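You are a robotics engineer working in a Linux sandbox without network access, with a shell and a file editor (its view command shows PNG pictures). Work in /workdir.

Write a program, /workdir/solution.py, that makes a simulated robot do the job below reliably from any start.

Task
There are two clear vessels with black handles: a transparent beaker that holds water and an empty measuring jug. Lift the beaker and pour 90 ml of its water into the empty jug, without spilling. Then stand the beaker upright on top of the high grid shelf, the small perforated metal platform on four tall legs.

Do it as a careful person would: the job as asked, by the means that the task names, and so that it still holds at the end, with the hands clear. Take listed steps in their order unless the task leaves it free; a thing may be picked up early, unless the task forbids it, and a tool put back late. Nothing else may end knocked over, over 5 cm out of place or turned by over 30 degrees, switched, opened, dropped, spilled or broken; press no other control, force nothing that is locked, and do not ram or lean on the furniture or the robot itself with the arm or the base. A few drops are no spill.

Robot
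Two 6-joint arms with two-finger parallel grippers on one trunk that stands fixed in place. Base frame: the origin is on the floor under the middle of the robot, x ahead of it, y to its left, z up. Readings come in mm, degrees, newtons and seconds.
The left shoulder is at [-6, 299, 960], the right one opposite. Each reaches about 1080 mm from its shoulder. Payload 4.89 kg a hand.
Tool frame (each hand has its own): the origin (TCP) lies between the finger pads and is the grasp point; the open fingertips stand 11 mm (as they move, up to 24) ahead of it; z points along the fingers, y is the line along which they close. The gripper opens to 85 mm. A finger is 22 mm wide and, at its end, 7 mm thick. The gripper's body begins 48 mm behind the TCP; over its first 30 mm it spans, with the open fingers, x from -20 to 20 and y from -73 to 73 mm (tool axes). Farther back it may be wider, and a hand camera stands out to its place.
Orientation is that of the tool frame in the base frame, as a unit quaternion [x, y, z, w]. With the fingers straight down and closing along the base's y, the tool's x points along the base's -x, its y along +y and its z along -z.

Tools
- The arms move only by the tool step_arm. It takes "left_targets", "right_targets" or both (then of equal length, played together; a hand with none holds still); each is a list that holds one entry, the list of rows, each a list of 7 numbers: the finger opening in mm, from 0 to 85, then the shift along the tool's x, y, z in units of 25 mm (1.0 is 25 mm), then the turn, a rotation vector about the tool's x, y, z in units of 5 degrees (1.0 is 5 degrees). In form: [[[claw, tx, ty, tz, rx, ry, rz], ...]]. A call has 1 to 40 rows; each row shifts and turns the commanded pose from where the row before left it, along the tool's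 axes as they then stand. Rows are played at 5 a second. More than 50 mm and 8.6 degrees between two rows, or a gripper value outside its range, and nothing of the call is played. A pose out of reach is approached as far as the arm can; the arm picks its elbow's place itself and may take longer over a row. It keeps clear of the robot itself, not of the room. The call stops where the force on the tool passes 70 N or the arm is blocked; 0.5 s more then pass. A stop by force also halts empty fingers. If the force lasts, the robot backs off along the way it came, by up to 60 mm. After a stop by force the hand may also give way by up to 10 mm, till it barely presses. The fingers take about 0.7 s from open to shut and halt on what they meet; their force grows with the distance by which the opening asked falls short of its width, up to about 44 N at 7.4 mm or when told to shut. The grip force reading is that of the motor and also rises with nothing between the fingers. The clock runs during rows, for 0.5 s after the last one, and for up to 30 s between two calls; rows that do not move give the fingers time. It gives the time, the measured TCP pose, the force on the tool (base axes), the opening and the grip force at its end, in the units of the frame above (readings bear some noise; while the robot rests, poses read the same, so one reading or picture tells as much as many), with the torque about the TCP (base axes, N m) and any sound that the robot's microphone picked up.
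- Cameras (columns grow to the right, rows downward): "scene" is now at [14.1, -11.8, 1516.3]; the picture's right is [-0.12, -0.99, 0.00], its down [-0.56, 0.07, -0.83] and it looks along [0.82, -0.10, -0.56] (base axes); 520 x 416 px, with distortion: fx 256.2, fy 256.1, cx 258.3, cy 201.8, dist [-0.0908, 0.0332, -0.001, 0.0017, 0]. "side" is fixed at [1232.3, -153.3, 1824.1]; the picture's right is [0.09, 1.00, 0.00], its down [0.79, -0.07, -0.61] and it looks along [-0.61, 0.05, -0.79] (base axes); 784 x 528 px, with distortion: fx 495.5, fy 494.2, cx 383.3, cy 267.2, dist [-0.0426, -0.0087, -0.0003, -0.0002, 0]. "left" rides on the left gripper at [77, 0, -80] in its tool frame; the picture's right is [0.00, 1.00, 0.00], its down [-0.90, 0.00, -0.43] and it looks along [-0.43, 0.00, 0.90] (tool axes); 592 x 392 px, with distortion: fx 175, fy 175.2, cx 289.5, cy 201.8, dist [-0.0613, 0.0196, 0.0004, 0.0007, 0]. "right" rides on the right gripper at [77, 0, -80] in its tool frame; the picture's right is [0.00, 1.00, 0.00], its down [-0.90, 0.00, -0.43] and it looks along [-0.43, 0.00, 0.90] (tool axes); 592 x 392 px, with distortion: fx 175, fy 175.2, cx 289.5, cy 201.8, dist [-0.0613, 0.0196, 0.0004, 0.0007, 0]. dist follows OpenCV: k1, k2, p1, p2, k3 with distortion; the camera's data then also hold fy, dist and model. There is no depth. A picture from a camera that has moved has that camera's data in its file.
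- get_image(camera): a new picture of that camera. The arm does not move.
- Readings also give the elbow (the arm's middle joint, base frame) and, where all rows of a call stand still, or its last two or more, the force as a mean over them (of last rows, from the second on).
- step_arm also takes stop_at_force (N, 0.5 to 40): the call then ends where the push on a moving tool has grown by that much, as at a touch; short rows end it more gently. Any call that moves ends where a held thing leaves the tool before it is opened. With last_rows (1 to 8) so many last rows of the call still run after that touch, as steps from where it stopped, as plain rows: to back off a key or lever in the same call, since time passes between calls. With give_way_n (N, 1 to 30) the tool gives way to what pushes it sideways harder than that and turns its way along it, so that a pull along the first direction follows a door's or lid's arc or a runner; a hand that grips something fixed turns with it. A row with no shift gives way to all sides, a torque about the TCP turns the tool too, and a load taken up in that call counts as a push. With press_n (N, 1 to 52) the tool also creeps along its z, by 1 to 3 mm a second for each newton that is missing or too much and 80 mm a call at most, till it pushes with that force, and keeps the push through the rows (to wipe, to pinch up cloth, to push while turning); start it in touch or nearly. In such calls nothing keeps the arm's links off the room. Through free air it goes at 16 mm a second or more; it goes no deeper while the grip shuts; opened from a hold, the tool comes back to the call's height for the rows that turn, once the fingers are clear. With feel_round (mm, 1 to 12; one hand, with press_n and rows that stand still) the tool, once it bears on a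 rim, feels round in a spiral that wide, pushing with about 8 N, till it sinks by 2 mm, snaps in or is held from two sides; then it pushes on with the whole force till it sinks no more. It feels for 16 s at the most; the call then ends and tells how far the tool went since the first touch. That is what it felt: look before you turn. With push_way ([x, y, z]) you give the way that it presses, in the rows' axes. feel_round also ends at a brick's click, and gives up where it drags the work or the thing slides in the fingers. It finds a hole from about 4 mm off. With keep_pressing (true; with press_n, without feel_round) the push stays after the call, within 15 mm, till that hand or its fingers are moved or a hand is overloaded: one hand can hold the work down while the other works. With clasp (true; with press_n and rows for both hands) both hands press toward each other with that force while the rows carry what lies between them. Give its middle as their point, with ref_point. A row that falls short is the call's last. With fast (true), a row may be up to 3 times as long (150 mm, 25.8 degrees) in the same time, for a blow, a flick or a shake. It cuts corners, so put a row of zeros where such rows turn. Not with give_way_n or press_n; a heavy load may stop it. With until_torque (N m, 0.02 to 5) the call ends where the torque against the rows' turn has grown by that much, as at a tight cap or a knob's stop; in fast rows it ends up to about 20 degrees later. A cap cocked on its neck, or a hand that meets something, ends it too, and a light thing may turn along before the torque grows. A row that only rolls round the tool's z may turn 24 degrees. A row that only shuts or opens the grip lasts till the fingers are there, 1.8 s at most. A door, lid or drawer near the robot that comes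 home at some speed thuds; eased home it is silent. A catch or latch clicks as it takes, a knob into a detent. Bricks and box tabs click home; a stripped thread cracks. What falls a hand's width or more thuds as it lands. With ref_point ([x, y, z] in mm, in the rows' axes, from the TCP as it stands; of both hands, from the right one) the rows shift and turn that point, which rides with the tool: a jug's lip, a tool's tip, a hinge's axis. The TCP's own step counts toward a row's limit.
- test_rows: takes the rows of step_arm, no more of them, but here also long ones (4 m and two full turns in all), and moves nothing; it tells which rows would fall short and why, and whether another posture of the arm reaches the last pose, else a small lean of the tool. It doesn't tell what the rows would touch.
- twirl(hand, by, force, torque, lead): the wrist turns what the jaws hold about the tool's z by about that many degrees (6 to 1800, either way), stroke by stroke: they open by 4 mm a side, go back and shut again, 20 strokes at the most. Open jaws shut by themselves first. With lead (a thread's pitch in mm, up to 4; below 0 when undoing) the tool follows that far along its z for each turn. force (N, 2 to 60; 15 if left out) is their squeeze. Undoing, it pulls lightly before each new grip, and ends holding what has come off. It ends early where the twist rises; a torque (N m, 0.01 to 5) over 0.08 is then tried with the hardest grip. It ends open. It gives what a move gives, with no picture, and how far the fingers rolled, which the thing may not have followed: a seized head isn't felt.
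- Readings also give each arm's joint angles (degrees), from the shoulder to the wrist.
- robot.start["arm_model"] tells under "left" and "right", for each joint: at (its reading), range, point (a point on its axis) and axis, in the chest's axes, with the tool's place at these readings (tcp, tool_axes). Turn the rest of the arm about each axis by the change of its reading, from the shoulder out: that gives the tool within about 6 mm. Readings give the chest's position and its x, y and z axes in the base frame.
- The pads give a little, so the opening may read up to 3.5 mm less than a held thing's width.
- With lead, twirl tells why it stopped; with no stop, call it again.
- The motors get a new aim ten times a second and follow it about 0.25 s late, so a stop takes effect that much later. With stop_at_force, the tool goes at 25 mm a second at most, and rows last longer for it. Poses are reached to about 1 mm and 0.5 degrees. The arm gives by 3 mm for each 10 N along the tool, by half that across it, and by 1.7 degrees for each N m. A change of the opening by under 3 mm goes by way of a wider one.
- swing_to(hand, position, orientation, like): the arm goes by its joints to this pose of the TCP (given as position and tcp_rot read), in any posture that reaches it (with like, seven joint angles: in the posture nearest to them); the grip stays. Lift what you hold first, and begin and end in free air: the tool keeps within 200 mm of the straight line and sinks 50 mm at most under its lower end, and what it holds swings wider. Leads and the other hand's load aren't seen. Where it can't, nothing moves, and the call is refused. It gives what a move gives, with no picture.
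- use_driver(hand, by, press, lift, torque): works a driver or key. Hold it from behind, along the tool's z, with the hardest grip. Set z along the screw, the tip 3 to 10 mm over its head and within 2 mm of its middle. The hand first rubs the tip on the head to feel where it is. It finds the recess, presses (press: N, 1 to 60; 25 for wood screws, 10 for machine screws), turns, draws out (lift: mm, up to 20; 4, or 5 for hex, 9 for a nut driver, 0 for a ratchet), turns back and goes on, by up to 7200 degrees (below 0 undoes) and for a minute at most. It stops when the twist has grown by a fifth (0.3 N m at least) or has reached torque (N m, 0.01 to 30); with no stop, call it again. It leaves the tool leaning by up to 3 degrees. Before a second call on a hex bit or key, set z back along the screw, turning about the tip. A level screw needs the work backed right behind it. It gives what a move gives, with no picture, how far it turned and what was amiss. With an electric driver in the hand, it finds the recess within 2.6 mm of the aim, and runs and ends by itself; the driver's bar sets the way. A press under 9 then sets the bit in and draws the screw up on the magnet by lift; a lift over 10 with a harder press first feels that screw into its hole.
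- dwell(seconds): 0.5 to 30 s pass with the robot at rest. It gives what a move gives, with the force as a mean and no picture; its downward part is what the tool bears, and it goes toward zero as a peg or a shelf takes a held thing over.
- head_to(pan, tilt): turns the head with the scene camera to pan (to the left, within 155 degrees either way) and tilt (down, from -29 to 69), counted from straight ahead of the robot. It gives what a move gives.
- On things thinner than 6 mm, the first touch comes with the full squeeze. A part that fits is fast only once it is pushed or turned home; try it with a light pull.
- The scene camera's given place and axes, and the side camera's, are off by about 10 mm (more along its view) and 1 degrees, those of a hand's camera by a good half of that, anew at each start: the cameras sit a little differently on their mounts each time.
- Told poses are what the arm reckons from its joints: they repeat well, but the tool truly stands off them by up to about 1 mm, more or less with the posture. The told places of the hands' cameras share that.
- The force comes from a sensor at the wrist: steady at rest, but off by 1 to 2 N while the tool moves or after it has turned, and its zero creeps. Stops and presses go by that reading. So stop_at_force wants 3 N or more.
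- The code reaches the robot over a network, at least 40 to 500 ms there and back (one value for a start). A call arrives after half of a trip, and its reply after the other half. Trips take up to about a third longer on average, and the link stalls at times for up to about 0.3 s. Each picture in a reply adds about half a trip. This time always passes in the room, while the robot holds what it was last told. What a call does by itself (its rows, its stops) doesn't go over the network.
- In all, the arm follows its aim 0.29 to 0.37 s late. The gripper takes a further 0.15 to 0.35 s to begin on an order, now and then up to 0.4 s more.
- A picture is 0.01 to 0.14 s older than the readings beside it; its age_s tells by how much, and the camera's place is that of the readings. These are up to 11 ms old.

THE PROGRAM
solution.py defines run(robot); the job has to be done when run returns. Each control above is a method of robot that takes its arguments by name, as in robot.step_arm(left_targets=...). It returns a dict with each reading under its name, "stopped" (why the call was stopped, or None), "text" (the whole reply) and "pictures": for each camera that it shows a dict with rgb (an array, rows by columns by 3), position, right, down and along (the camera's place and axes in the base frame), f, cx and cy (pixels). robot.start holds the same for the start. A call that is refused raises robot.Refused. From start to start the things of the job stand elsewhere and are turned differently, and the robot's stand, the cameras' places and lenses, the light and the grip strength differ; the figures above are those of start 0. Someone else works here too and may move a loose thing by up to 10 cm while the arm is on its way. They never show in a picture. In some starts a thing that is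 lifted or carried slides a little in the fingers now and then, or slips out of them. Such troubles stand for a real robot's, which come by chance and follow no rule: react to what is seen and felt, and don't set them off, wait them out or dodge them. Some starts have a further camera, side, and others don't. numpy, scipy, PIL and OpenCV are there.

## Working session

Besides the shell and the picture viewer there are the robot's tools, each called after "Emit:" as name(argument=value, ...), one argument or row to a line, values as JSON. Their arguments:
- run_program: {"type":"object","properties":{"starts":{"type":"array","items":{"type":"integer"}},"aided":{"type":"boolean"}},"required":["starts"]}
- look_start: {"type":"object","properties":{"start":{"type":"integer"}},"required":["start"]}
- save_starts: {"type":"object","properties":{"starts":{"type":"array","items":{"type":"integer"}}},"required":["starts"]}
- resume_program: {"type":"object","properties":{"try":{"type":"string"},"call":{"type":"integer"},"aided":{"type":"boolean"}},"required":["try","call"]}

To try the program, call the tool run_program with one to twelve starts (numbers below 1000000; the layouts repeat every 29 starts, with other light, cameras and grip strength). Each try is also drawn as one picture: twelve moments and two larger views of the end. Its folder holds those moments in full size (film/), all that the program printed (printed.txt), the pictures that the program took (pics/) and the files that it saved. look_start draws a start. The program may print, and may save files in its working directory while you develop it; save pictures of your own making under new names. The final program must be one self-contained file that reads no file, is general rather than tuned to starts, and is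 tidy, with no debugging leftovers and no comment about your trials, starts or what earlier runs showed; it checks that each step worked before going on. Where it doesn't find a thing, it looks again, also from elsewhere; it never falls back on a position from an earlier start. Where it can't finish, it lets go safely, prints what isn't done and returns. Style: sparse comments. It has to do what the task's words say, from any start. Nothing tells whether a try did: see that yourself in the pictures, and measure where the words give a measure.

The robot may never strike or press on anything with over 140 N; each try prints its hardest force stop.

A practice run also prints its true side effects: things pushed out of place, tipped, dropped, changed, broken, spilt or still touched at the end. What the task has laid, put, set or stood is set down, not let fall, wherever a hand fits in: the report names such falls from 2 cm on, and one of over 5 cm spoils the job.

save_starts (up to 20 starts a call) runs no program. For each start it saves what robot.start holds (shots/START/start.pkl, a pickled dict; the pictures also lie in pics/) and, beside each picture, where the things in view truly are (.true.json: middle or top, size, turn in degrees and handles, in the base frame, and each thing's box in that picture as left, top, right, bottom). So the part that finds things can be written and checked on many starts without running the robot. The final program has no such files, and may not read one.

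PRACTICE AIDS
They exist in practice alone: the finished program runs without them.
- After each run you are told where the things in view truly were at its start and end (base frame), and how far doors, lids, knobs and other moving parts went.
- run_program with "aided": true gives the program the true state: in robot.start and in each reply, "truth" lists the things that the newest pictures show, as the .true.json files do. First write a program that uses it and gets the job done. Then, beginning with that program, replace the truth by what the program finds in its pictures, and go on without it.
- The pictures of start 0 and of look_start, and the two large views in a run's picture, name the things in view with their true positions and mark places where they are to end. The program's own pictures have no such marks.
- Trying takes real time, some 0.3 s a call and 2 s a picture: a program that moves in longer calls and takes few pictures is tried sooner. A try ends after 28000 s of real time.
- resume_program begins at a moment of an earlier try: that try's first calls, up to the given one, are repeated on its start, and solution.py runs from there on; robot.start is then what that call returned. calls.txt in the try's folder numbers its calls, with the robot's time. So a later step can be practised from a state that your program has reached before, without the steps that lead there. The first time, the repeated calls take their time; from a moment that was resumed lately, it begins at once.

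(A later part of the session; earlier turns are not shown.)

```bash
cd /workdir && wc -l src/*.py && cat src/d_job.py
```

```text
  191 src/a_head.py
  333 src/b_vision.py
  127 src/c_arm.py
  501 src/d_job.py
 1152 total
# ---------------------------------------------------------------- the job

class Job:
    def __init__(self, robot):
        self.arms = Arms(robot)
        self.cameras = Cameras(self.arms)
        self.table = self.shelf = self.jug = self.beaker = None
        self.beaker_views = []
        self.grasp = self.hold = None  # the tool's pose in the held beaker's frame: as it was taken, and now
        self.at_first = self.at_most = None  # the beaker's water before pouring: as seen, and an upper bound
        self.poured = 0.0
        self.pouring_done = self.standing_done = False

    # Moving

    def held(self):
        return chain(self.arms.pose(HOLDER), inverse(self.hold))

    def check_fingers(self):
        if self.hold is not None and self.arms.width(HOLDER) < 8:
            place, axes = self.held()
            over_shelf = np.linalg.norm((place - self.shelf[0])[:2]) < SHELF_HALF
            self.beaker = np.r_[place[:2], self.shelf[0][2] if over_shelf else self.table], axes
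            self.hold = None
            raise Dropped("The beaker slipped out of the fingers.")

    def follow(self, paths):
        stopped = self.arms.follow(paths)
        self.check_fingers()
        if stopped:
            self.arms.wait(1.0)
            self.check_fingers()
            raise Trouble(stopped)
        if any(apart(self.arms.pose(hand), path[-1])[0] > 10 for hand, path in paths.items()):
            raise Trouble("an arm fell short of its aim")

    def move(self, hand, goal, *pace):
        self.follow(self.arms.straight({hand: goal}, *pace))

    def raised(self, hand, pose):
        """A tool pose, lifted till the hand and the wrist are above the other things on the bench."""
        angles = self.arms.angles_for(hand, pose)
        if angles is None:
            return pose
        balls = self.arms.linkage[hand].balls(angles, from_wrist=True)
        over_jug = np.maximum(190 - np.linalg.norm(balls[:, :2] - self.jug[0][:2], axis=1), 0) if self.jug else 0
        return shifted(pose, max(0, self.table + CLUTTER - (balls[:, 2] - balls[:, 3] + over_jug).min()) * UP)

    def bulk(self, hand, pose):
        """Spheres that cover an arm and its load at a tool pose, or None if it can't be there."""
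        angles = self.arms.angles_for(hand, pose)
        if angles is None:
            return None
        load = [vessel_balls(chain(pose, inverse(self.hold)))] if hand == HOLDER and self.hold is not None else []
        return np.vstack([self.arms.linkage[hand].balls(angles)] + load)

    def room(self, hand, pose, other=None):
        """How far an arm would be from the things of the job and from the other arm."""
        balls = self.bulk(hand, pose)
        if balls is None:
            return -np.inf
        if other is None:
            name = HANDS[1 - HANDS.index(hand)]
            other = self.arms.linkage[name].balls(self.arms.angles(name))
            if name == HOLDER and self.hold is not None:
                other = np.vstack([other, vessel_balls(self.held())])
        standing = [vessel for vessel in (self.jug, self.beaker if self.hold is None else None) if vessel]
        posts = sum(map(vessel_posts, standing), [np.r_[self.shelf[0], 1.42 * SHELF_HALF]])
        return min(gap_to_posts(balls, posts), gap_to_balls(balls, other))

    def route(self, hand, goal):
        """The corners of a free way to a pose, or None."""
        here = self.arms.pose(hand)
        needed = min(15, self.room(hand, here) - 3, max(5, self.room(hand, goal) - 3))
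        top = max(here[0][2], goal[0][2])
        for height in (None, top, top + 80):
            corners = [shifted(pose, (height - pose[0][2]) * UP) for pose in (here, goal) if height] + [goal]
            if all(self.room(hand, pose) > needed for a, b in zip([here] + corners, corners)
                   for pose in between(a, b, np.linspace(1, 0, 2 + int(apart(a, b)[0] / 50), endpoint=False))):
                return corners
        return None

    def travel(self, hand, goal):
        corners = self.route(hand, goal)
        if corners is None:
            raise Trouble(f"there is no free way for the {hand} arm")
        for corner in corners:
            self.move(hand, corner, *((22, 4) if hand == HOLDER and self.hold is not None else ()))

    def rest_watcher(self):
        self.travel(WATCHER, camera_at(*WATCHER_REST))

    def headings(self, hand, place, offset=0):
        """Headings for a hand, beginning with the one that points away from its shoulder."""
        return bearing(place - self.arms.linkage[hand].points[0]) + offset + SWINGS

    def clears_jug(self, stages, margin):
        sweep = (self.bulk(HOLDER, stage) for stage in stages)
        return all(balls is not None and gap_to_posts(balls, vessel_posts(self.jug)) > margin for balls in sweep)

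    # Looking

    def survey(self, shift):
        views = []
        for place, heading, pitch, roll in SURVEY:
            place = np.add(place, shift)
            self.follow(self.arms.straight({"left": camera_at(place, heading, pitch, roll),
                                            "right": camera_at(place * [1, -1, 1], -heading, pitch, -roll)}))
            views += [self.cameras.look(hand) for hand in HANDS]
        self.cameras.calibrate(views)
        return views

    def look_from(self, hand, place, heading, pitch, offsets):
        """Views from those of some offsets that the hand can get to."""
        views = []
        for offset in offsets:
            pose = self.raised(hand, camera_at(place + turn(UP, heading) @ offset, heading, pitch))
            if self.route(hand, pose):
                self.travel(hand, pose)
                views.append(self.cameras.look(hand))
        return views

    def look_closely(self, hand, place, heading):
        """Finds a vessel near a place; gives its pose or None, and the views."""
        offsets = (-250, 0, 280), (-200, 80, 210), (-200, -80, 210), (-150, 0, 220)
        views = self.look_from(hand, place, heading, 18, offsets)
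        if len(views) < 3:
            return None, views
        if self.beaker is None:
            self.cameras.calibrate(views)
        for pose in find_vessels(views, place + HANDLE[2] * UP, (200, 200, 90), 0.1):
            pose = fit(views, pose, vessel_outline, (3, 3, 3, 0, 0, 3))
            each = [support([view], pose, vessel_outline) for view in views]
            if min(each) > 0.06 and np.mean(each) > 0.12 and np.linalg.norm(pose[0] - place) < 180:
                return pose, views
        return None, views

    def locate(self, place):
        for heading in self.headings(HOLDER, place, -10)[[0, 5, 6]]:
            pose, views = self.look_closely(HOLDER, place, heading)
            if pose:
                return pose, views
        return None, []

    def find_things(self):
        for shift in ((0, 0, 0), (60, 40, 40), (-20, 120, 10)):
            views = self.survey(shift)
            self.table = self.cameras.table_height()
            middle = np.array([775, 0, self.table])
            self.shelf = find_shelf(views, middle + 200 * UP, (375, 700, 100))
            if self.shelf is None:
                continue
            self.rest_watcher()
            found = []
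            for guess in find_vessels(views, middle + 80 * UP, (375, 700, 110), 0.01)[:4]:
                pose, close = self.locate(placed(guess, HANDLE_X / 3 * X))
                if pose and all(apart(pose, other)[0] > 80 for _, _, other, _ in found):
                    found.append((*wetness(close, pose), pose, close))
                if len(found) == 2:
                    dry, wet = sorted(found, key=lambda item: item[0])
                    self.jug = dry[2]
                    sureness, seen, self.beaker, self.beaker_views = wet
                    self.at_first, self.at_most = (seen, seen + 15) if sureness > 0.5 else (0, max(seen, 300))
                    return
            self.travel(HOLDER, camera_at(*SURVEY[0]))
        raise Trouble("the shelf and the two vessels were not all found")

    def find_beaker(self):
        pose, self.beaker_views = self.locate(self.beaker[0])
        if pose is None or apart(pose, self.jug)[0] < 60:
            raise Trouble("the beaker was not found standing")
        self.beaker = pose

    # Taking the beaker

    def choose_grasp(self):
        """The fingers come at the handle from the side, which keeps the beaker in their camera's view."""
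        for pitch, heading in product((42, 37, 32), (63, -63)):
            grasp = backed((HANDLE, tool_axes(heading, pitch)), 5)
            pose = chain(self.beaker, grasp)
            if self.clears_jug((backed(pose, 160), pose, shifted(pose, 50 * UP)), 5):
                return grasp
        raise Trouble("the beaker's handle is out of reach")

    def approach(self, grasp):
        """Goes up to the handle by sight; False if the beaker is no longer where it was."""
        views = list(self.beaker_views)
        self.travel(HOLDER, shifted(backed(chain(self.beaker, grasp), 150), 30 * UP))
        for distance in (100, 50, 0):
            views.append(self.cameras.look(HOLDER))
            pose = fit(views, self.beaker, vessel_outline, (4, 4, 4, 0, 0, 4))
            if support(views[-1:], pose, handle_outline) < 0.15:
                return False
            self.beaker = pose
            if distance:
                self.move(HOLDER, backed(chain(pose, grasp), distance), 15)
        return not self.arms.follow(self.arms.straight({HOLDER: chain(self.beaker, grasp)}, 5), stop_at_force=6)

    def let_go(self):
        """Opens, and sinks a little as it leaves, since the bridge of the handle is over one finger."""
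        self.arms.grip(HOLDER, 28)
        self.hold = None
        clear = shifted(backed(self.arms.pose(HOLDER), 50), -8 * UP)
        self.move(HOLDER, clear, 7)
        self.arms.opening[HOLDER] = OPENING
        self.move(HOLDER, shifted(clear, around(-80, bearing(clear[1][:, 2]), 80)), 25)

    def check_hold(self):
        """Measures how the beaker sits in the fingers; tells whether it has slid."""
        for swing in (8, -16, 8):
            self.check_fingers()
            view = self.cameras.look(HOLDER)
            pose = find_held(view, self.held())
            if pose:
                slid = np.greater(apart(pose, self.held()), (3, 1.6)).any()
                if slid or not self.poured:
                    self.hold = chain(inverse(pose), view.tool)
                return slid
            self.move(HOLDER, (view.tool[0] + 15 * UP, turn(UP, swing) @ view.tool[1]), 5, 2)
        raise Trouble("the beaker can't be made out in the fingers")

    def take(self):
        for _ in range(4):
            if self.approach(self.choose_grasp()):
                self.arms.grip(HOLDER, 0)
                if abs(self.arms.width(HOLDER) - 2 * HANDLE_RADIUS) < 4:
                    self.grasp = self.hold = chain(inverse(self.beaker), self.arms.pose(HOLDER))
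                    return
            self.let_go()
            self.find_beaker()
        raise Trouble("the handle was not grasped")

    def tool_for(self, beaker):
        return self.raised(HOLDER, chain(beaker, self.hold))

    def right_beaker(self):
        """Holds the beaker upright where it is, turned as far as the arm needs for that."""
        position, axes = self.arms.pose(HOLDER)
        axes = turn(unit(np.cross(self.held()[1][:, 2], UP)), lean_of(self.held())) @ axes
        for swing in SWINGS:
            goal = self.raised(HOLDER, (position + 15 * UP, turn(UP, swing) @ axes))
            if self.route(HOLDER, goal):
                return self.travel(HOLDER, goal)
        raise Trouble("there is no room to right the beaker")

    def keep_upright(self):
        """Tells whether the beaker had sagged badly."""
        self.check_hold()
        sagged = lean_of(self.held()) > 7
        if sagged:
            self.right_beaker()
        return sagged

    def lift(self, choosy):
        """False if the beaker sags so far in the fingers that it had better be put back."""
        inward = bearing(self.arms.linkage[HOLDER].points[0] - self.beaker[0])
        start = self.arms.pose(HOLDER)
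        for back, up in ((4, 60), (30, 110), (140, 190)):
            self.move(HOLDER, shifted(start, around(back, inward, up)), 8 + back / 20)
            self.check_hold()
            if choosy and np.greater(apart(self.grasp, self.hold), (12, 16)).any() and self.former_spot():
                return False
        if lean_of(self.held()) > 7:
            self.right_beaker()
        return True

    def pick_up(self):
        for choosy in (True, True, True, False):
            self.take()
            if self.lift(choosy):
                return
            self.set_down(self.former_spot(), pitch_of(self.grasp))
            self.find_beaker()

    # Pouring

    def pouring_tool(self, heading, tilt):
        return self.tool_for(pouring_pose(self.jug, heading, tilt))

    def waiting_tool(self, heading):
        return self.tool_for((self.jug[0] + around(-175, heading, 235), turn(UP, heading)))

    def watching_tool(self, facing):
        return camera_at(self.jug[0] + around(-195, facing, 150), facing, 14)

    def pouring_plans(self):
        """Headings for the spout and for the watching camera that both arms can manage, the easiest first."""
        def stages(heading):
            return [self.waiting_tool(heading)] + [self.pouring_tool(heading, tilt) for tilt in (20, 45, 70)]

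        def fold(heading):
            return max(wrist_fold(self.arms.angles_for(HOLDER, pose)) for pose in stages(heading))

        for heading in sorted(self.headings(HOLDER, self.jug[0], -1.3 * heading_of(self.hold)), key=fold):
            sweep = [self.bulk(HOLDER, pose) for pose in stages(heading)]
            if all(balls is not None for balls in sweep):
                for facing in self.headings(WATCHER, self.jug[0], 10):
                    handle_aside = 30 < abs(wrap(facing - bearing(self.jug[1][:, 0]))) < 155
                    if handle_aside and self.room(WATCHER, self.watching_tool(facing), np.vstack(sweep)) > 18:
                        yield heading, facing

    def set_up(self):
        """Finds the jug afresh and brings the beaker and the watching camera to it."""
        misses = 0
        for _ in range(8):
            plans = list(islice(self.pouring_plans(), 1 + 2 * misses))
            if not plans:
                raise Trouble("the jug is out of reach")
            heading, facing = plans[-1]
            self.travel(HOLDER, self.waiting_tool(heading))
            if self.keep_upright():
                continue
            pose, views = self.look_closely(WATCHER, self.jug[0], facing)
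            if pose and apart(pose, self.jug)[0] < 20:
                self.jug = pose
                self.travel(WATCHER, self.watching_tool(facing))
                views.append(self.cameras.look(WATCHER))
                self.jug = fit(views, pose, vessel_outline, (2, 2, 2, 0, 0, 2), blurs=(0.7, 0.7))
                clearness = support(views[-1:], self.jug, vessel_outline)
                if clearness > 0.08:
                    return heading, clearness
            if pose is None or apart(pose, self.jug)[0] < 20:
                misses += 1
            self.jug = pose or self.jug
            self.rest_watcher()
        raise Trouble("the jug was not found again")

    def tilt_to(self, heading, tilt, rate):
        """Tilts about the lip; what is out of place is mended on the way."""
        now = tilt_of(self.held())
        off = chain(inverse(self.pouring_tool(heading, now)), self.arms.pose(HOLDER))
        shares = eased(3 + int(max(abs(tilt - now) / rate, *np.divide(apart(off, HOME), (8, 2)))))
        self.follow({HOLDER: [chain(self.pouring_tool(heading, now + share * (tilt - now)), rest)
                              for share, rest in zip(shares, between(off, HOME, shares))]})

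    def read_jug(self, clearness, expected):
        """Updates the volume from the waterline; False if the jug has been moved."""
        view = self.cameras.look(WATCHER)
        in_place = support([view], self.jug, vessel_outline) > 0.6 * clearness
        belief = waterline(view, self.jug) - 0.003 * np.abs(volume_at(LEVELS) - expected)
        self.poured = volume_at(LEVELS[belief.argmax()]) if in_place and belief.max() > 0.3 else expected
        return in_place

    def dose(self, heading, left, amount):
        """Tilts till that much runs out, and back; gives how much the beaker should have kept."""
        self.tilt_to(heading, tilt_keeping(left) - 1.5, 2)
        if not self.check_hold():
            self.tilt_to(heading, tilt_keeping(left - amount), 1.5)
            self.arms.wait(3.0)
        tilt = tilt_of(self.held())
        self.tilt_to(heading, tilt - 6, 3)
        self.arms.wait(2.0)
        return min(left, volume_kept(tilt))

    def pour_doses(self, heading, clearness):
        """False if the jug was moved, or the beaker sagged badly, before the jug had its fill."""
        planned, left = self.hold, self.at_most - self.poured
        self.travel(HOLDER, self.pouring_tool(heading, min(20, tilt_keeping(left) - 6)))
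        self.check_hold()
        self.tilt_to(heading, tilt_keeping(left) - 6, 3)
        self.check_hold()
        in_place = self.read_jug(clearness, self.poured)
        for _ in range(15):
            before, missing = self.poured, WANTED_ML - self.poured
            if in_place and (missing < 3.5 or left < 3):
                return True
            if not in_place or apart(planned, self.hold)[1] > 15:
                return False
            kept = self.dose(heading, left, min(55, missing + 1 if missing < 22 else missing - 15))
            slid = self.check_hold()
            in_place = self.read_jug(clearness, max(before, self.at_first - kept))
            left = left - (self.poured - before) if slid else kept
        raise Trouble("the pouring did not come to an end")

    def pour(self):
        for _ in range(4):
            self.pouring_done = self.pour_doses(*self.set_up())
            self.right_beaker()
            if self.pouring_done:
                return
            self.rest_watcher()
        raise Trouble("the pouring was disturbed again and again")

    # Setting down

    def check_shelf(self):
        for side in (60, 120):
            views = self.look_from(WATCHER, self.shelf[0], 0, 45, ((-150, side, 260), (-90, 0, 230), (-150, -side, 260)))
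            shelf = find_shelf(views, self.shelf[0], (200, 200, 40)) if len(views) > 1 else None
            self.rest_watcher()
            if shelf:
                self.shelf = shelf
                return
        raise Trouble("the shelf was not found again")

    def landing(self, spot, pitch, share=1.0):
        """The beaker at a spot, leaning on the far edge of its base if the hand would else be flatter than pitch."""
        edge = around(outer_radius(0), heading_of(self.hold), 0), turn(UP, heading_of(self.hold))
        return rocked(spot, edge, share * np.clip(pitch - pitch_of(self.hold), 0, 25))

    def spot_at(self, place, headings, pitch):
        """An upright pose at a place to which the arm can bring the beaker, or None."""
        for margin, heading in product((50, 10), headings):
            spot = place, turn(UP, heading - heading_of(self.hold))
            tool = chain(self.landing(spot, pitch), self.hold)
            if self.clears_jug((self.raised(HOLDER, shifted(tool, 60 * UP)), tool, backed(tool, 80)), margin):
                return spot
        return None

    def former_spot(self):
        return self.spot_at(self.beaker[0], heading_of(chain(self.beaker, self.grasp)) + SWINGS[:3], pitch_of(self.grasp))

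    def lower(self, landing):
        """Goes down slowly; tells whether the beaker came to bear."""
        below = chain(shifted(landing, -12 * UP), self.hold)
        down = between(self.arms.pose(HOLDER), below, np.linspace(0, 1, 32)[1:] ** 0.7)
        return self.arms.follow({HOLDER: down}, stop_at_force=4) is not None

    def rock_upright(self, spot, pitch):
        """Lets the landed beaker swivel in a light grip till it stands on its whole base."""
        swivel = pitch - pitch_of(self.hold)
        if swivel > 1:
            spot = shifted(spot, self.held()[0] - self.landing(spot, pitch)[0])
            grip = np.array([HANDLE_X, 0, self.hold[0][2]]), turn(UP, heading_of(self.hold))
            self.arms.grip(HOLDER, 2 * HANDLE_RADIUS - 1)
            self.arms.follow({HOLDER: [chain(rocked(self.landing(spot, pitch, 1 - share), grip, share * swivel), self.hold)
                                       for share in eased(4 + int(swivel * 0.7))]})

    def set_down(self, spot, pitch):
        self.travel(HOLDER, self.tool_for(shifted(self.landing(spot, pitch), 60 * UP)))
        for _ in range(4):
            self.check_hold()
            for _ in range(3):
                self.move(HOLDER, chain(shifted(self.landing(spot, pitch), 25 * UP), self.hold), 8, 2)
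                if not self.check_hold():
                    break
            landing = self.landing(spot, pitch)
            bearing_on = self.lower(landing)
            self.check_hold()
            if bearing_on and np.less(apart(self.held(), landing), (10, 7)).all():
                self.rock_upright(spot, pitch)
                self.beaker = spot
                return self.let_go()
            self.move(HOLDER, shifted(self.arms.pose(HOLDER), 30 * UP), 6)
        raise Trouble("the beaker could not be set down squarely")

    def shelf_spot(self):
        spot = self.spot_at(self.shelf[0], self.headings(HOLDER, self.shelf[0], -10), SHELF_PITCH)
        if spot is None:
            raise Trouble("the shelf is out of reach")
        return spot

    def work(self):
        self.find_things()
        for _ in range(4):
            try:
                self.pick_up()
                if not self.pouring_done:
                    self.pour()
                    self.check_shelf()
                self.keep_upright()
                self.set_down(self.shelf_spot(), SHELF_PITCH)
            except Dropped as trouble:
                print(trouble)
                self.let_go()
                self.rest_watcher()
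            self.find_beaker()
            if self.pouring_done and (np.abs(placed(inverse(self.shelf), self.beaker[0])) < (35, 35, 12)).all():
                self.standing_done = True
                return
        raise Trouble("the beaker kept slipping")

    # Giving up

    def put_away(self):
        self.right_beaker()
        self.rest_watcher()
        self.set_down(self.shelf_spot(), SHELF_PITCH)

    def put_away_by_touch(self):
        """Lets go only if the beaker bears on the shelf at a height at which it can't be leaning much."""
        spot = self.shelf_spot()
        self.travel(HOLDER, self.tool_for(shifted(spot, 60 * UP)))
        if self.lower(spot) and self.held()[0][2] < spot[0][2] + 18:
            self.let_go()


def run(robot):
    job = Job(robot)
    for step in (job.work, job.put_away, job.put_away_by_touch):
        try:
            step()
        except (Trouble, robot.Refused) as trouble:
            print("Stopped:", trouble)
        if job.hold is None:
            break
    print(f"The jug holds about {job.poured:.0f} ml.")
    if abs(job.poured - WANTED_ML) > 8:
        print(f"Not done: pouring {WANTED_ML:.0f} ml into the jug.")
    if not job.standing_done:
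        print("Not done: standing the beaker on the shelf.")
```

```bash
cd /workdir && cat src/a_head.py src/c_arm.py
```

```text
"""Pour 90 ml from the beaker into the jug, then stand the beaker on the high grid shelf.

One hand holds the beaker by its handle and pours in doses; the other hand's camera reads the jug.
Lengths are mm, angles degrees, volumes ml. A pose is (position, axes as columns).
"""
from functools import cached_property, lru_cache, reduce
from itertools import islice, product

import cv2
import numpy as np
from scipy import ndimage
from scipy.spatial.transform import Rotation

WANTED_ML = 90.0
HANDS = HOLDER, WATCHER = "left", "right"
X, Y, UP = np.eye(3)
HOME = np.zeros(3), np.eye(3)

# Both vessels, in their own frame: origin under the middle of the base, x toward the spout.
HEIGHT, FLOOR = 110.0, 2.15
RIM_RADIUS, RIM_Z = 55.0, 108.3
LIP = np.array([72.0, 0.0, HEIGHT])
WEIR_X, WEIR_Z = 57.0, 100.0
HANDLE_X, HANDLE_RADIUS, HANDLE_LOW, HANDLE_HIGH = -85.5, 9.0, 20.0, 104.0
HANDLE = np.array([HANDLE_X, 0.0, 65.0])
LEVELS = np.arange(FLOOR, 80, 0.2)
MENISCUS = 0.9
# The strokes of the two red scales: bearings, heights.
PRINT = [(-97, (12, 91)), ((-97, -69), 20.4), ((-97, -69), 36.8), ((-134, -97), 44.6), ((-97, -69), 51.9),
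         ((-97, -69), 65.8), ((-134, -69), 78.7), ((-97, -58), 90.9),
         (83, (24, 90)), ((83, 106), 23.5), ((50, 118), 42.5), ((83, 112), 59.6), ((47, 123), 75.3), ((83, 112), 89.8)]

SHELF_HALF = 76.0
CAMERA, CAMERA_LEAN = np.array([77.0, 0.0, -80.0]), 25.6
OPENING = 34.0
SHELF_PITCH = 15.0
SWINGS = np.array(sorted(range(-70, 71, 10), key=abs))
CLUTTER = 210.0  # how high other things on the bench may stand
# Place, heading, pitch and roll of the left camera; the right one mirrors it.
SURVEY = [((480, 200, 1300), 0, 45, 0), ((540, 180, 1220), 0, 35, 35), ((690, 200, 1310), -10, 55, 0),
          ((740, 300, 1240), -50, 40, 0), ((600, 380, 1240), -25, 38, -35), ((500, 340, 1200), -20, 30, 10)]
WATCHER_REST = (400, -560, 1360), 20, 45


class Trouble(Exception):
    """A step failed."""


class Dropped(Trouble):
    """The beaker has left the fingers."""


# ---------------------------------------------------------------- geometry

def unit(v):
    v = np.asarray(v, float)
    return v / (np.linalg.norm(v, axis=-1, keepdims=True) + 1e-12)


def turn(axis, degrees):
    x, y, z = axis
    k = np.array([[0, -z, y], [z, 0, -x], [-y, x, 0]])
    a = np.radians(degrees)
    return np.eye(3) + np.sin(a) * k + (1 - np.cos(a)) * k @ k


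def rotation(vector):
    return Rotation.from_rotvec(vector, degrees=True).as_matrix()


def rotation_vector(axes):
    return Rotation.from_matrix(axes).as_rotvec(degrees=True)


def bearing(v):
    return np.degrees(np.arctan2(v[1], v[0]))


def wrap(degrees):
    return (degrees + 180) % 360 - 180


def chain(*poses):
    return reduce(lambda a, b: (a[0] + a[1] @ b[0], a[1] @ b[1]), poses)


def inverse(pose):
    return -pose[1].T @ pose[0], pose[1].T


def placed(pose, points):
    return pose[0] + np.asarray(points) @ pose[1].T


def shifted(pose, by):
    return pose[0] + by, pose[1]


def backed(pose, distance):
    return shifted(pose, -distance * pose[1][:, 2])


def rocked(pose, frame, degrees):
    """A pose turned about the y axis of a frame that is fixed to it."""
    return chain(pose, frame, (np.zeros(3), turn(Y, degrees)), inverse(frame))


def heading_of(tool):
    return bearing(tool[1][:, 2])


def pitch_of(tool):
    return -np.degrees(np.arcsin(tool[1][2, 2]))


def apart(a, b):
    return np.linalg.norm(a[0] - b[0]), np.linalg.norm(rotation_vector(a[1].T @ b[1]))


def eased(count):
    u = np.arange(1, count + 1) / count
    return u * u * (3 - 2 * u)


def between(a, b, shares):
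    twist = rotation_vector(a[1].T @ b[1])
    return [(a[0] + u * (b[0] - a[0]), a[1] @ rotation(u * twist)) for u in shares]


def tool_axes(heading, pitch, roll=0.0):
    """Fingers along heading and pitched down, with the camera on the under side."""
    return turn(UP, heading) @ turn(Y, 90 + pitch) @ turn(UP, roll)


def camera_at(eye, heading, pitch, roll=0.0):
    axes = tool_axes(heading, pitch + CAMERA_LEAN, roll)
    return np.asarray(eye, float) - axes @ CAMERA, axes


def around(radius, degrees, z):
    a = np.radians(degrees)
    return np.stack(np.broadcast_arrays(radius * np.cos(a), radius * np.sin(a), z), -1)


def inner_radius(z):
    return 40.3 + 0.129 * z


def outer_radius(z):
    return inner_radius(z) + 2.0


def volume_at(level):
    return np.pi / 387 * (inner_radius(level) ** 3 - inner_radius(FLOOR) ** 3)


def level_of(volume):
    levels = np.linspace(FLOOR, HEIGHT, 200)
    return np.interp(volume, volume_at(levels), levels)


def volume_kept(tilt):
    """The most that a vessel keeps when it is tilted toward its spout."""
    z = np.arange(FLOOR + 0.25, HEIGHT, 0.5)
    chord = np.clip((WEIR_X + (z - WEIR_Z) / np.tan(np.radians(tilt))) / inner_radius(z), -1, 1)
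    return (inner_radius(z) ** 2 * (np.arccos(chord) - chord * np.sqrt(1 - chord ** 2))).sum() * 0.5 / 1000


def tilt_keeping(volume):
    tilts = np.arange(80, 5, -0.5)
    return np.interp(volume, [volume_kept(tilt) for tilt in tilts], tilts)


def tilt_of(pose):
    return np.degrees(np.arctan2(-pose[1][2, 0], pose[1][2, 2]))


def lean_of(pose):
    return np.degrees(np.arccos(min(1, pose[1][2, 2])))


def pouring_pose(jug, heading, tilt):
    """The beaker with its lip over the jug's mouth and its body 30 mm clear of the jug."""
    axes = turn(UP, heading) @ turn(Y, tilt)
    pose = jug[0] + around(-12, heading, HEIGHT) - axes @ LIP, axes
    z = np.linspace(0, HEIGHT, 23)[:, None]
    wall = placed(pose, around(outer_radius(z), np.arange(-90, 91, 15), z)).reshape(-1, 3)
    aside = np.min([np.linalg.norm(wall[:, :2] - post[:2], axis=1) - post[3] for post in vessel_posts(jug)], axis=0)
    return shifted(pose, (jug[0][2] + HEIGHT + 30 - wall[:, 2] - np.maximum(aside - 15, 0)).max() * UP)


# ---------------------------------------------------------------- arms

class Linkage:
    """Kinematics and rough bulk of one arm."""

    JOINTS = [0, 1, 3, 4, 5, 6]
    HAND = np.array([[77, 0, -85, 28], [-45, 0, -85, 28], [0, 45, -55, 30], [0, -45, -55, 30],
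                     [0, 35, -22, 18], [0, -35, -22, 18], [0, 15, 8, 16], [0, -15, 8, 16]], float)

    def __init__(self, start, hand):
        model = start["arm_model"][hand]
        chest = np.array(start["chest position"], float)
        self.home = np.array(model["at"], float)[self.JOINTS]
        self.low, self.high = (np.array(model["range"], float)[self.JOINTS] + [5, -5]).T
        self.points = np.array(model["point"], float)[self.JOINTS] + chest
        self.axes = unit(np.array(model["axis"], float)[self.JOINTS])
        self.tool = np.array(model["tcp"]) + chest, Rotation.from_quat(start[hand + "_tcp_rot"]).as_matrix()

    def forward(self, angles):
        frame, points, axes = (np.zeros(3), np.eye(3)), [], []
        for point, axis, change in zip(self.points, self.axes, angles - self.home):
            points.append(placed(frame, point))
            axes.append(frame[1] @ axis)
            step = turn(axis, change)
            frame = chain(frame, (point - step @ point, step))
        return chain(frame, self.tool), np.array(points), np.array(axes)

    def solve(self, pose, near=None):
        """Joint angles for a tool pose, or None if it is out of reach or the wrist would fold flat."""
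        angles = np.array(self.home if near is None else near, float)
        for _ in range(40):
            (position, tool), points, axes = self.forward(angles)
            error = np.r_[pose[0] - position, 3.5 * rotation_vector(pose[1] @ tool.T)]
            if np.linalg.norm(error) < 0.3:
                return angles if wrist_fold(angles) < 78 else None
            jac = np.vstack([np.radians(np.cross(axes, position - points).T), 3.5 * axes.T])
            step = np.linalg.solve(jac.T @ jac + 0.005 * np.eye(6), jac.T @ error)
            angles = np.clip(angles + step * min(1, 20 / np.abs(step).max()), self.low, self.high)
        return None

    def balls(self, angles, from_wrist=False):
        """Spheres (x, y, z, radius) that cover the links and the hand."""
        tool, (base, shoulder, elbow, wrist1, wrist2, _), _ = self.forward(angles)
        wrist3 = placed(tool, -242 * UP)
        across, over = unit(wrist2 - wrist1), unit(wrist3 - wrist2)
        links = [(shoulder, elbow + shoulder - base, 62), (elbow, elbow + shoulder - base, 65),
                 (elbow, wrist1, 50), (wrist1 - 25 * across, wrist2, 48), (wrist2 - 25 * over, wrist3, 48),
                 (placed(tool, -265 * UP), placed(tool, -100 * UP), 46)]
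        balls = [np.r_[p, radius] for a, b, radius in links[3 * from_wrist:]
                 for p in np.linspace(a, b, 2 + int(np.linalg.norm(a - b) / 35))]
        return np.vstack([balls, np.c_[placed(tool, self.HAND[:, :3]), self.HAND[:, 3]]])


def wrist_fold(angles):
    return np.inf if angles is None else abs(angles[4] - 90)


def gap_to_posts(balls, posts):
    """Least distance from spheres to upright cylinders (x, y, top, radius)."""
    posts = np.asarray(posts, float)[:, None]
    aside = np.linalg.norm(balls[:, :2] - posts[..., :2], axis=-1) - posts[..., 3]
    return (np.hypot(np.maximum(aside, 0), np.maximum(balls[:, 2] - posts[..., 2], 0)) - balls[:, 3]).min()


def gap_to_balls(a, b):
    return (np.linalg.norm(a[:, None, :3] - b[:, :3], axis=-1) - a[:, None, 3] - b[:, 3]).min()


def vessel_posts(pose):
    return [np.r_[placed(pose, [x, 0, HEIGHT]), radius] for x, radius in ((0, 57), (55, 18), (-78, 20))]


def vessel_balls(pose):
    return np.c_[placed(pose, [[0, 0, 20], [0, 0, 60], [0, 0, 95], [58, 0, 103]]), [48, 52, 60, 18]]


class Arms:
    """Moves the two hands and keeps the newest readings."""

    def __init__(self, robot):
        self.robot = robot
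        self.reading = robot.start
        self.opening = dict.fromkeys(HANDS, OPENING)
        self.linkage = {hand: Linkage(robot.start, hand) for hand in HANDS}

    def pose(self, hand):
        axes = Rotation.from_quat(self.reading[hand + "_tcp_rot"]).as_matrix()
        return np.array(self.reading[hand + "_position"], float), axes

    def angles(self, hand):
        return np.array(self.reading[hand + "_joint angles"], float)[Linkage.JOINTS]

    def angles_for(self, hand, pose):
        return self.linkage[hand].solve(pose, self.angles(hand))

    def width(self, hand):
        return self.reading[hand + "_width"]

    def follow(self, paths, **options):
        """Plays one pose a row and comes to rest; returns why it was stopped, if it was."""
        rows = {}
        for hand, path in paths.items():
            path = [self.pose(hand)] + path + path[-1:] * 2
            steps = [chain(inverse(a), b) for a, b in zip(path, path[1:])]
            rows[hand] = [np.r_[self.opening[hand], shift / 25, rotation_vector(axes) / 5].tolist()
                          for shift, axes in steps]
        for first in range(0, max(map(len, rows.values())), 40):
            targets = {hand + "_targets": [part[first:first + 40]] for hand, part in rows.items()}
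            self.reading = self.robot.step_arm(**targets, **options)
            if self.reading["stopped"]:
                return self.reading["stopped"]
        return None

    def straight(self, goals, mm=40.0, degrees=7.0):
        """Eased straight paths of equal length, with at most so much a row."""
        spans = np.array([apart(self.pose(hand), goal) for hand, goal in goals.items()])
        shares = eased(max(2, int(np.ceil(1.5 * (spans / [mm, degrees]).max()))))
        return {hand: between(self.pose(hand), goal, shares) for hand, goal in goals.items()}

    def grip(self, hand, opening):
        self.opening[hand] = float(opening)
        self.reading = self.robot.step_arm(**{hand + "_targets": [[[float(opening)] + [0.0] * 6] * 4]})

    def wait(self, seconds):
        self.reading = self.robot.dwell(seconds=seconds)
```

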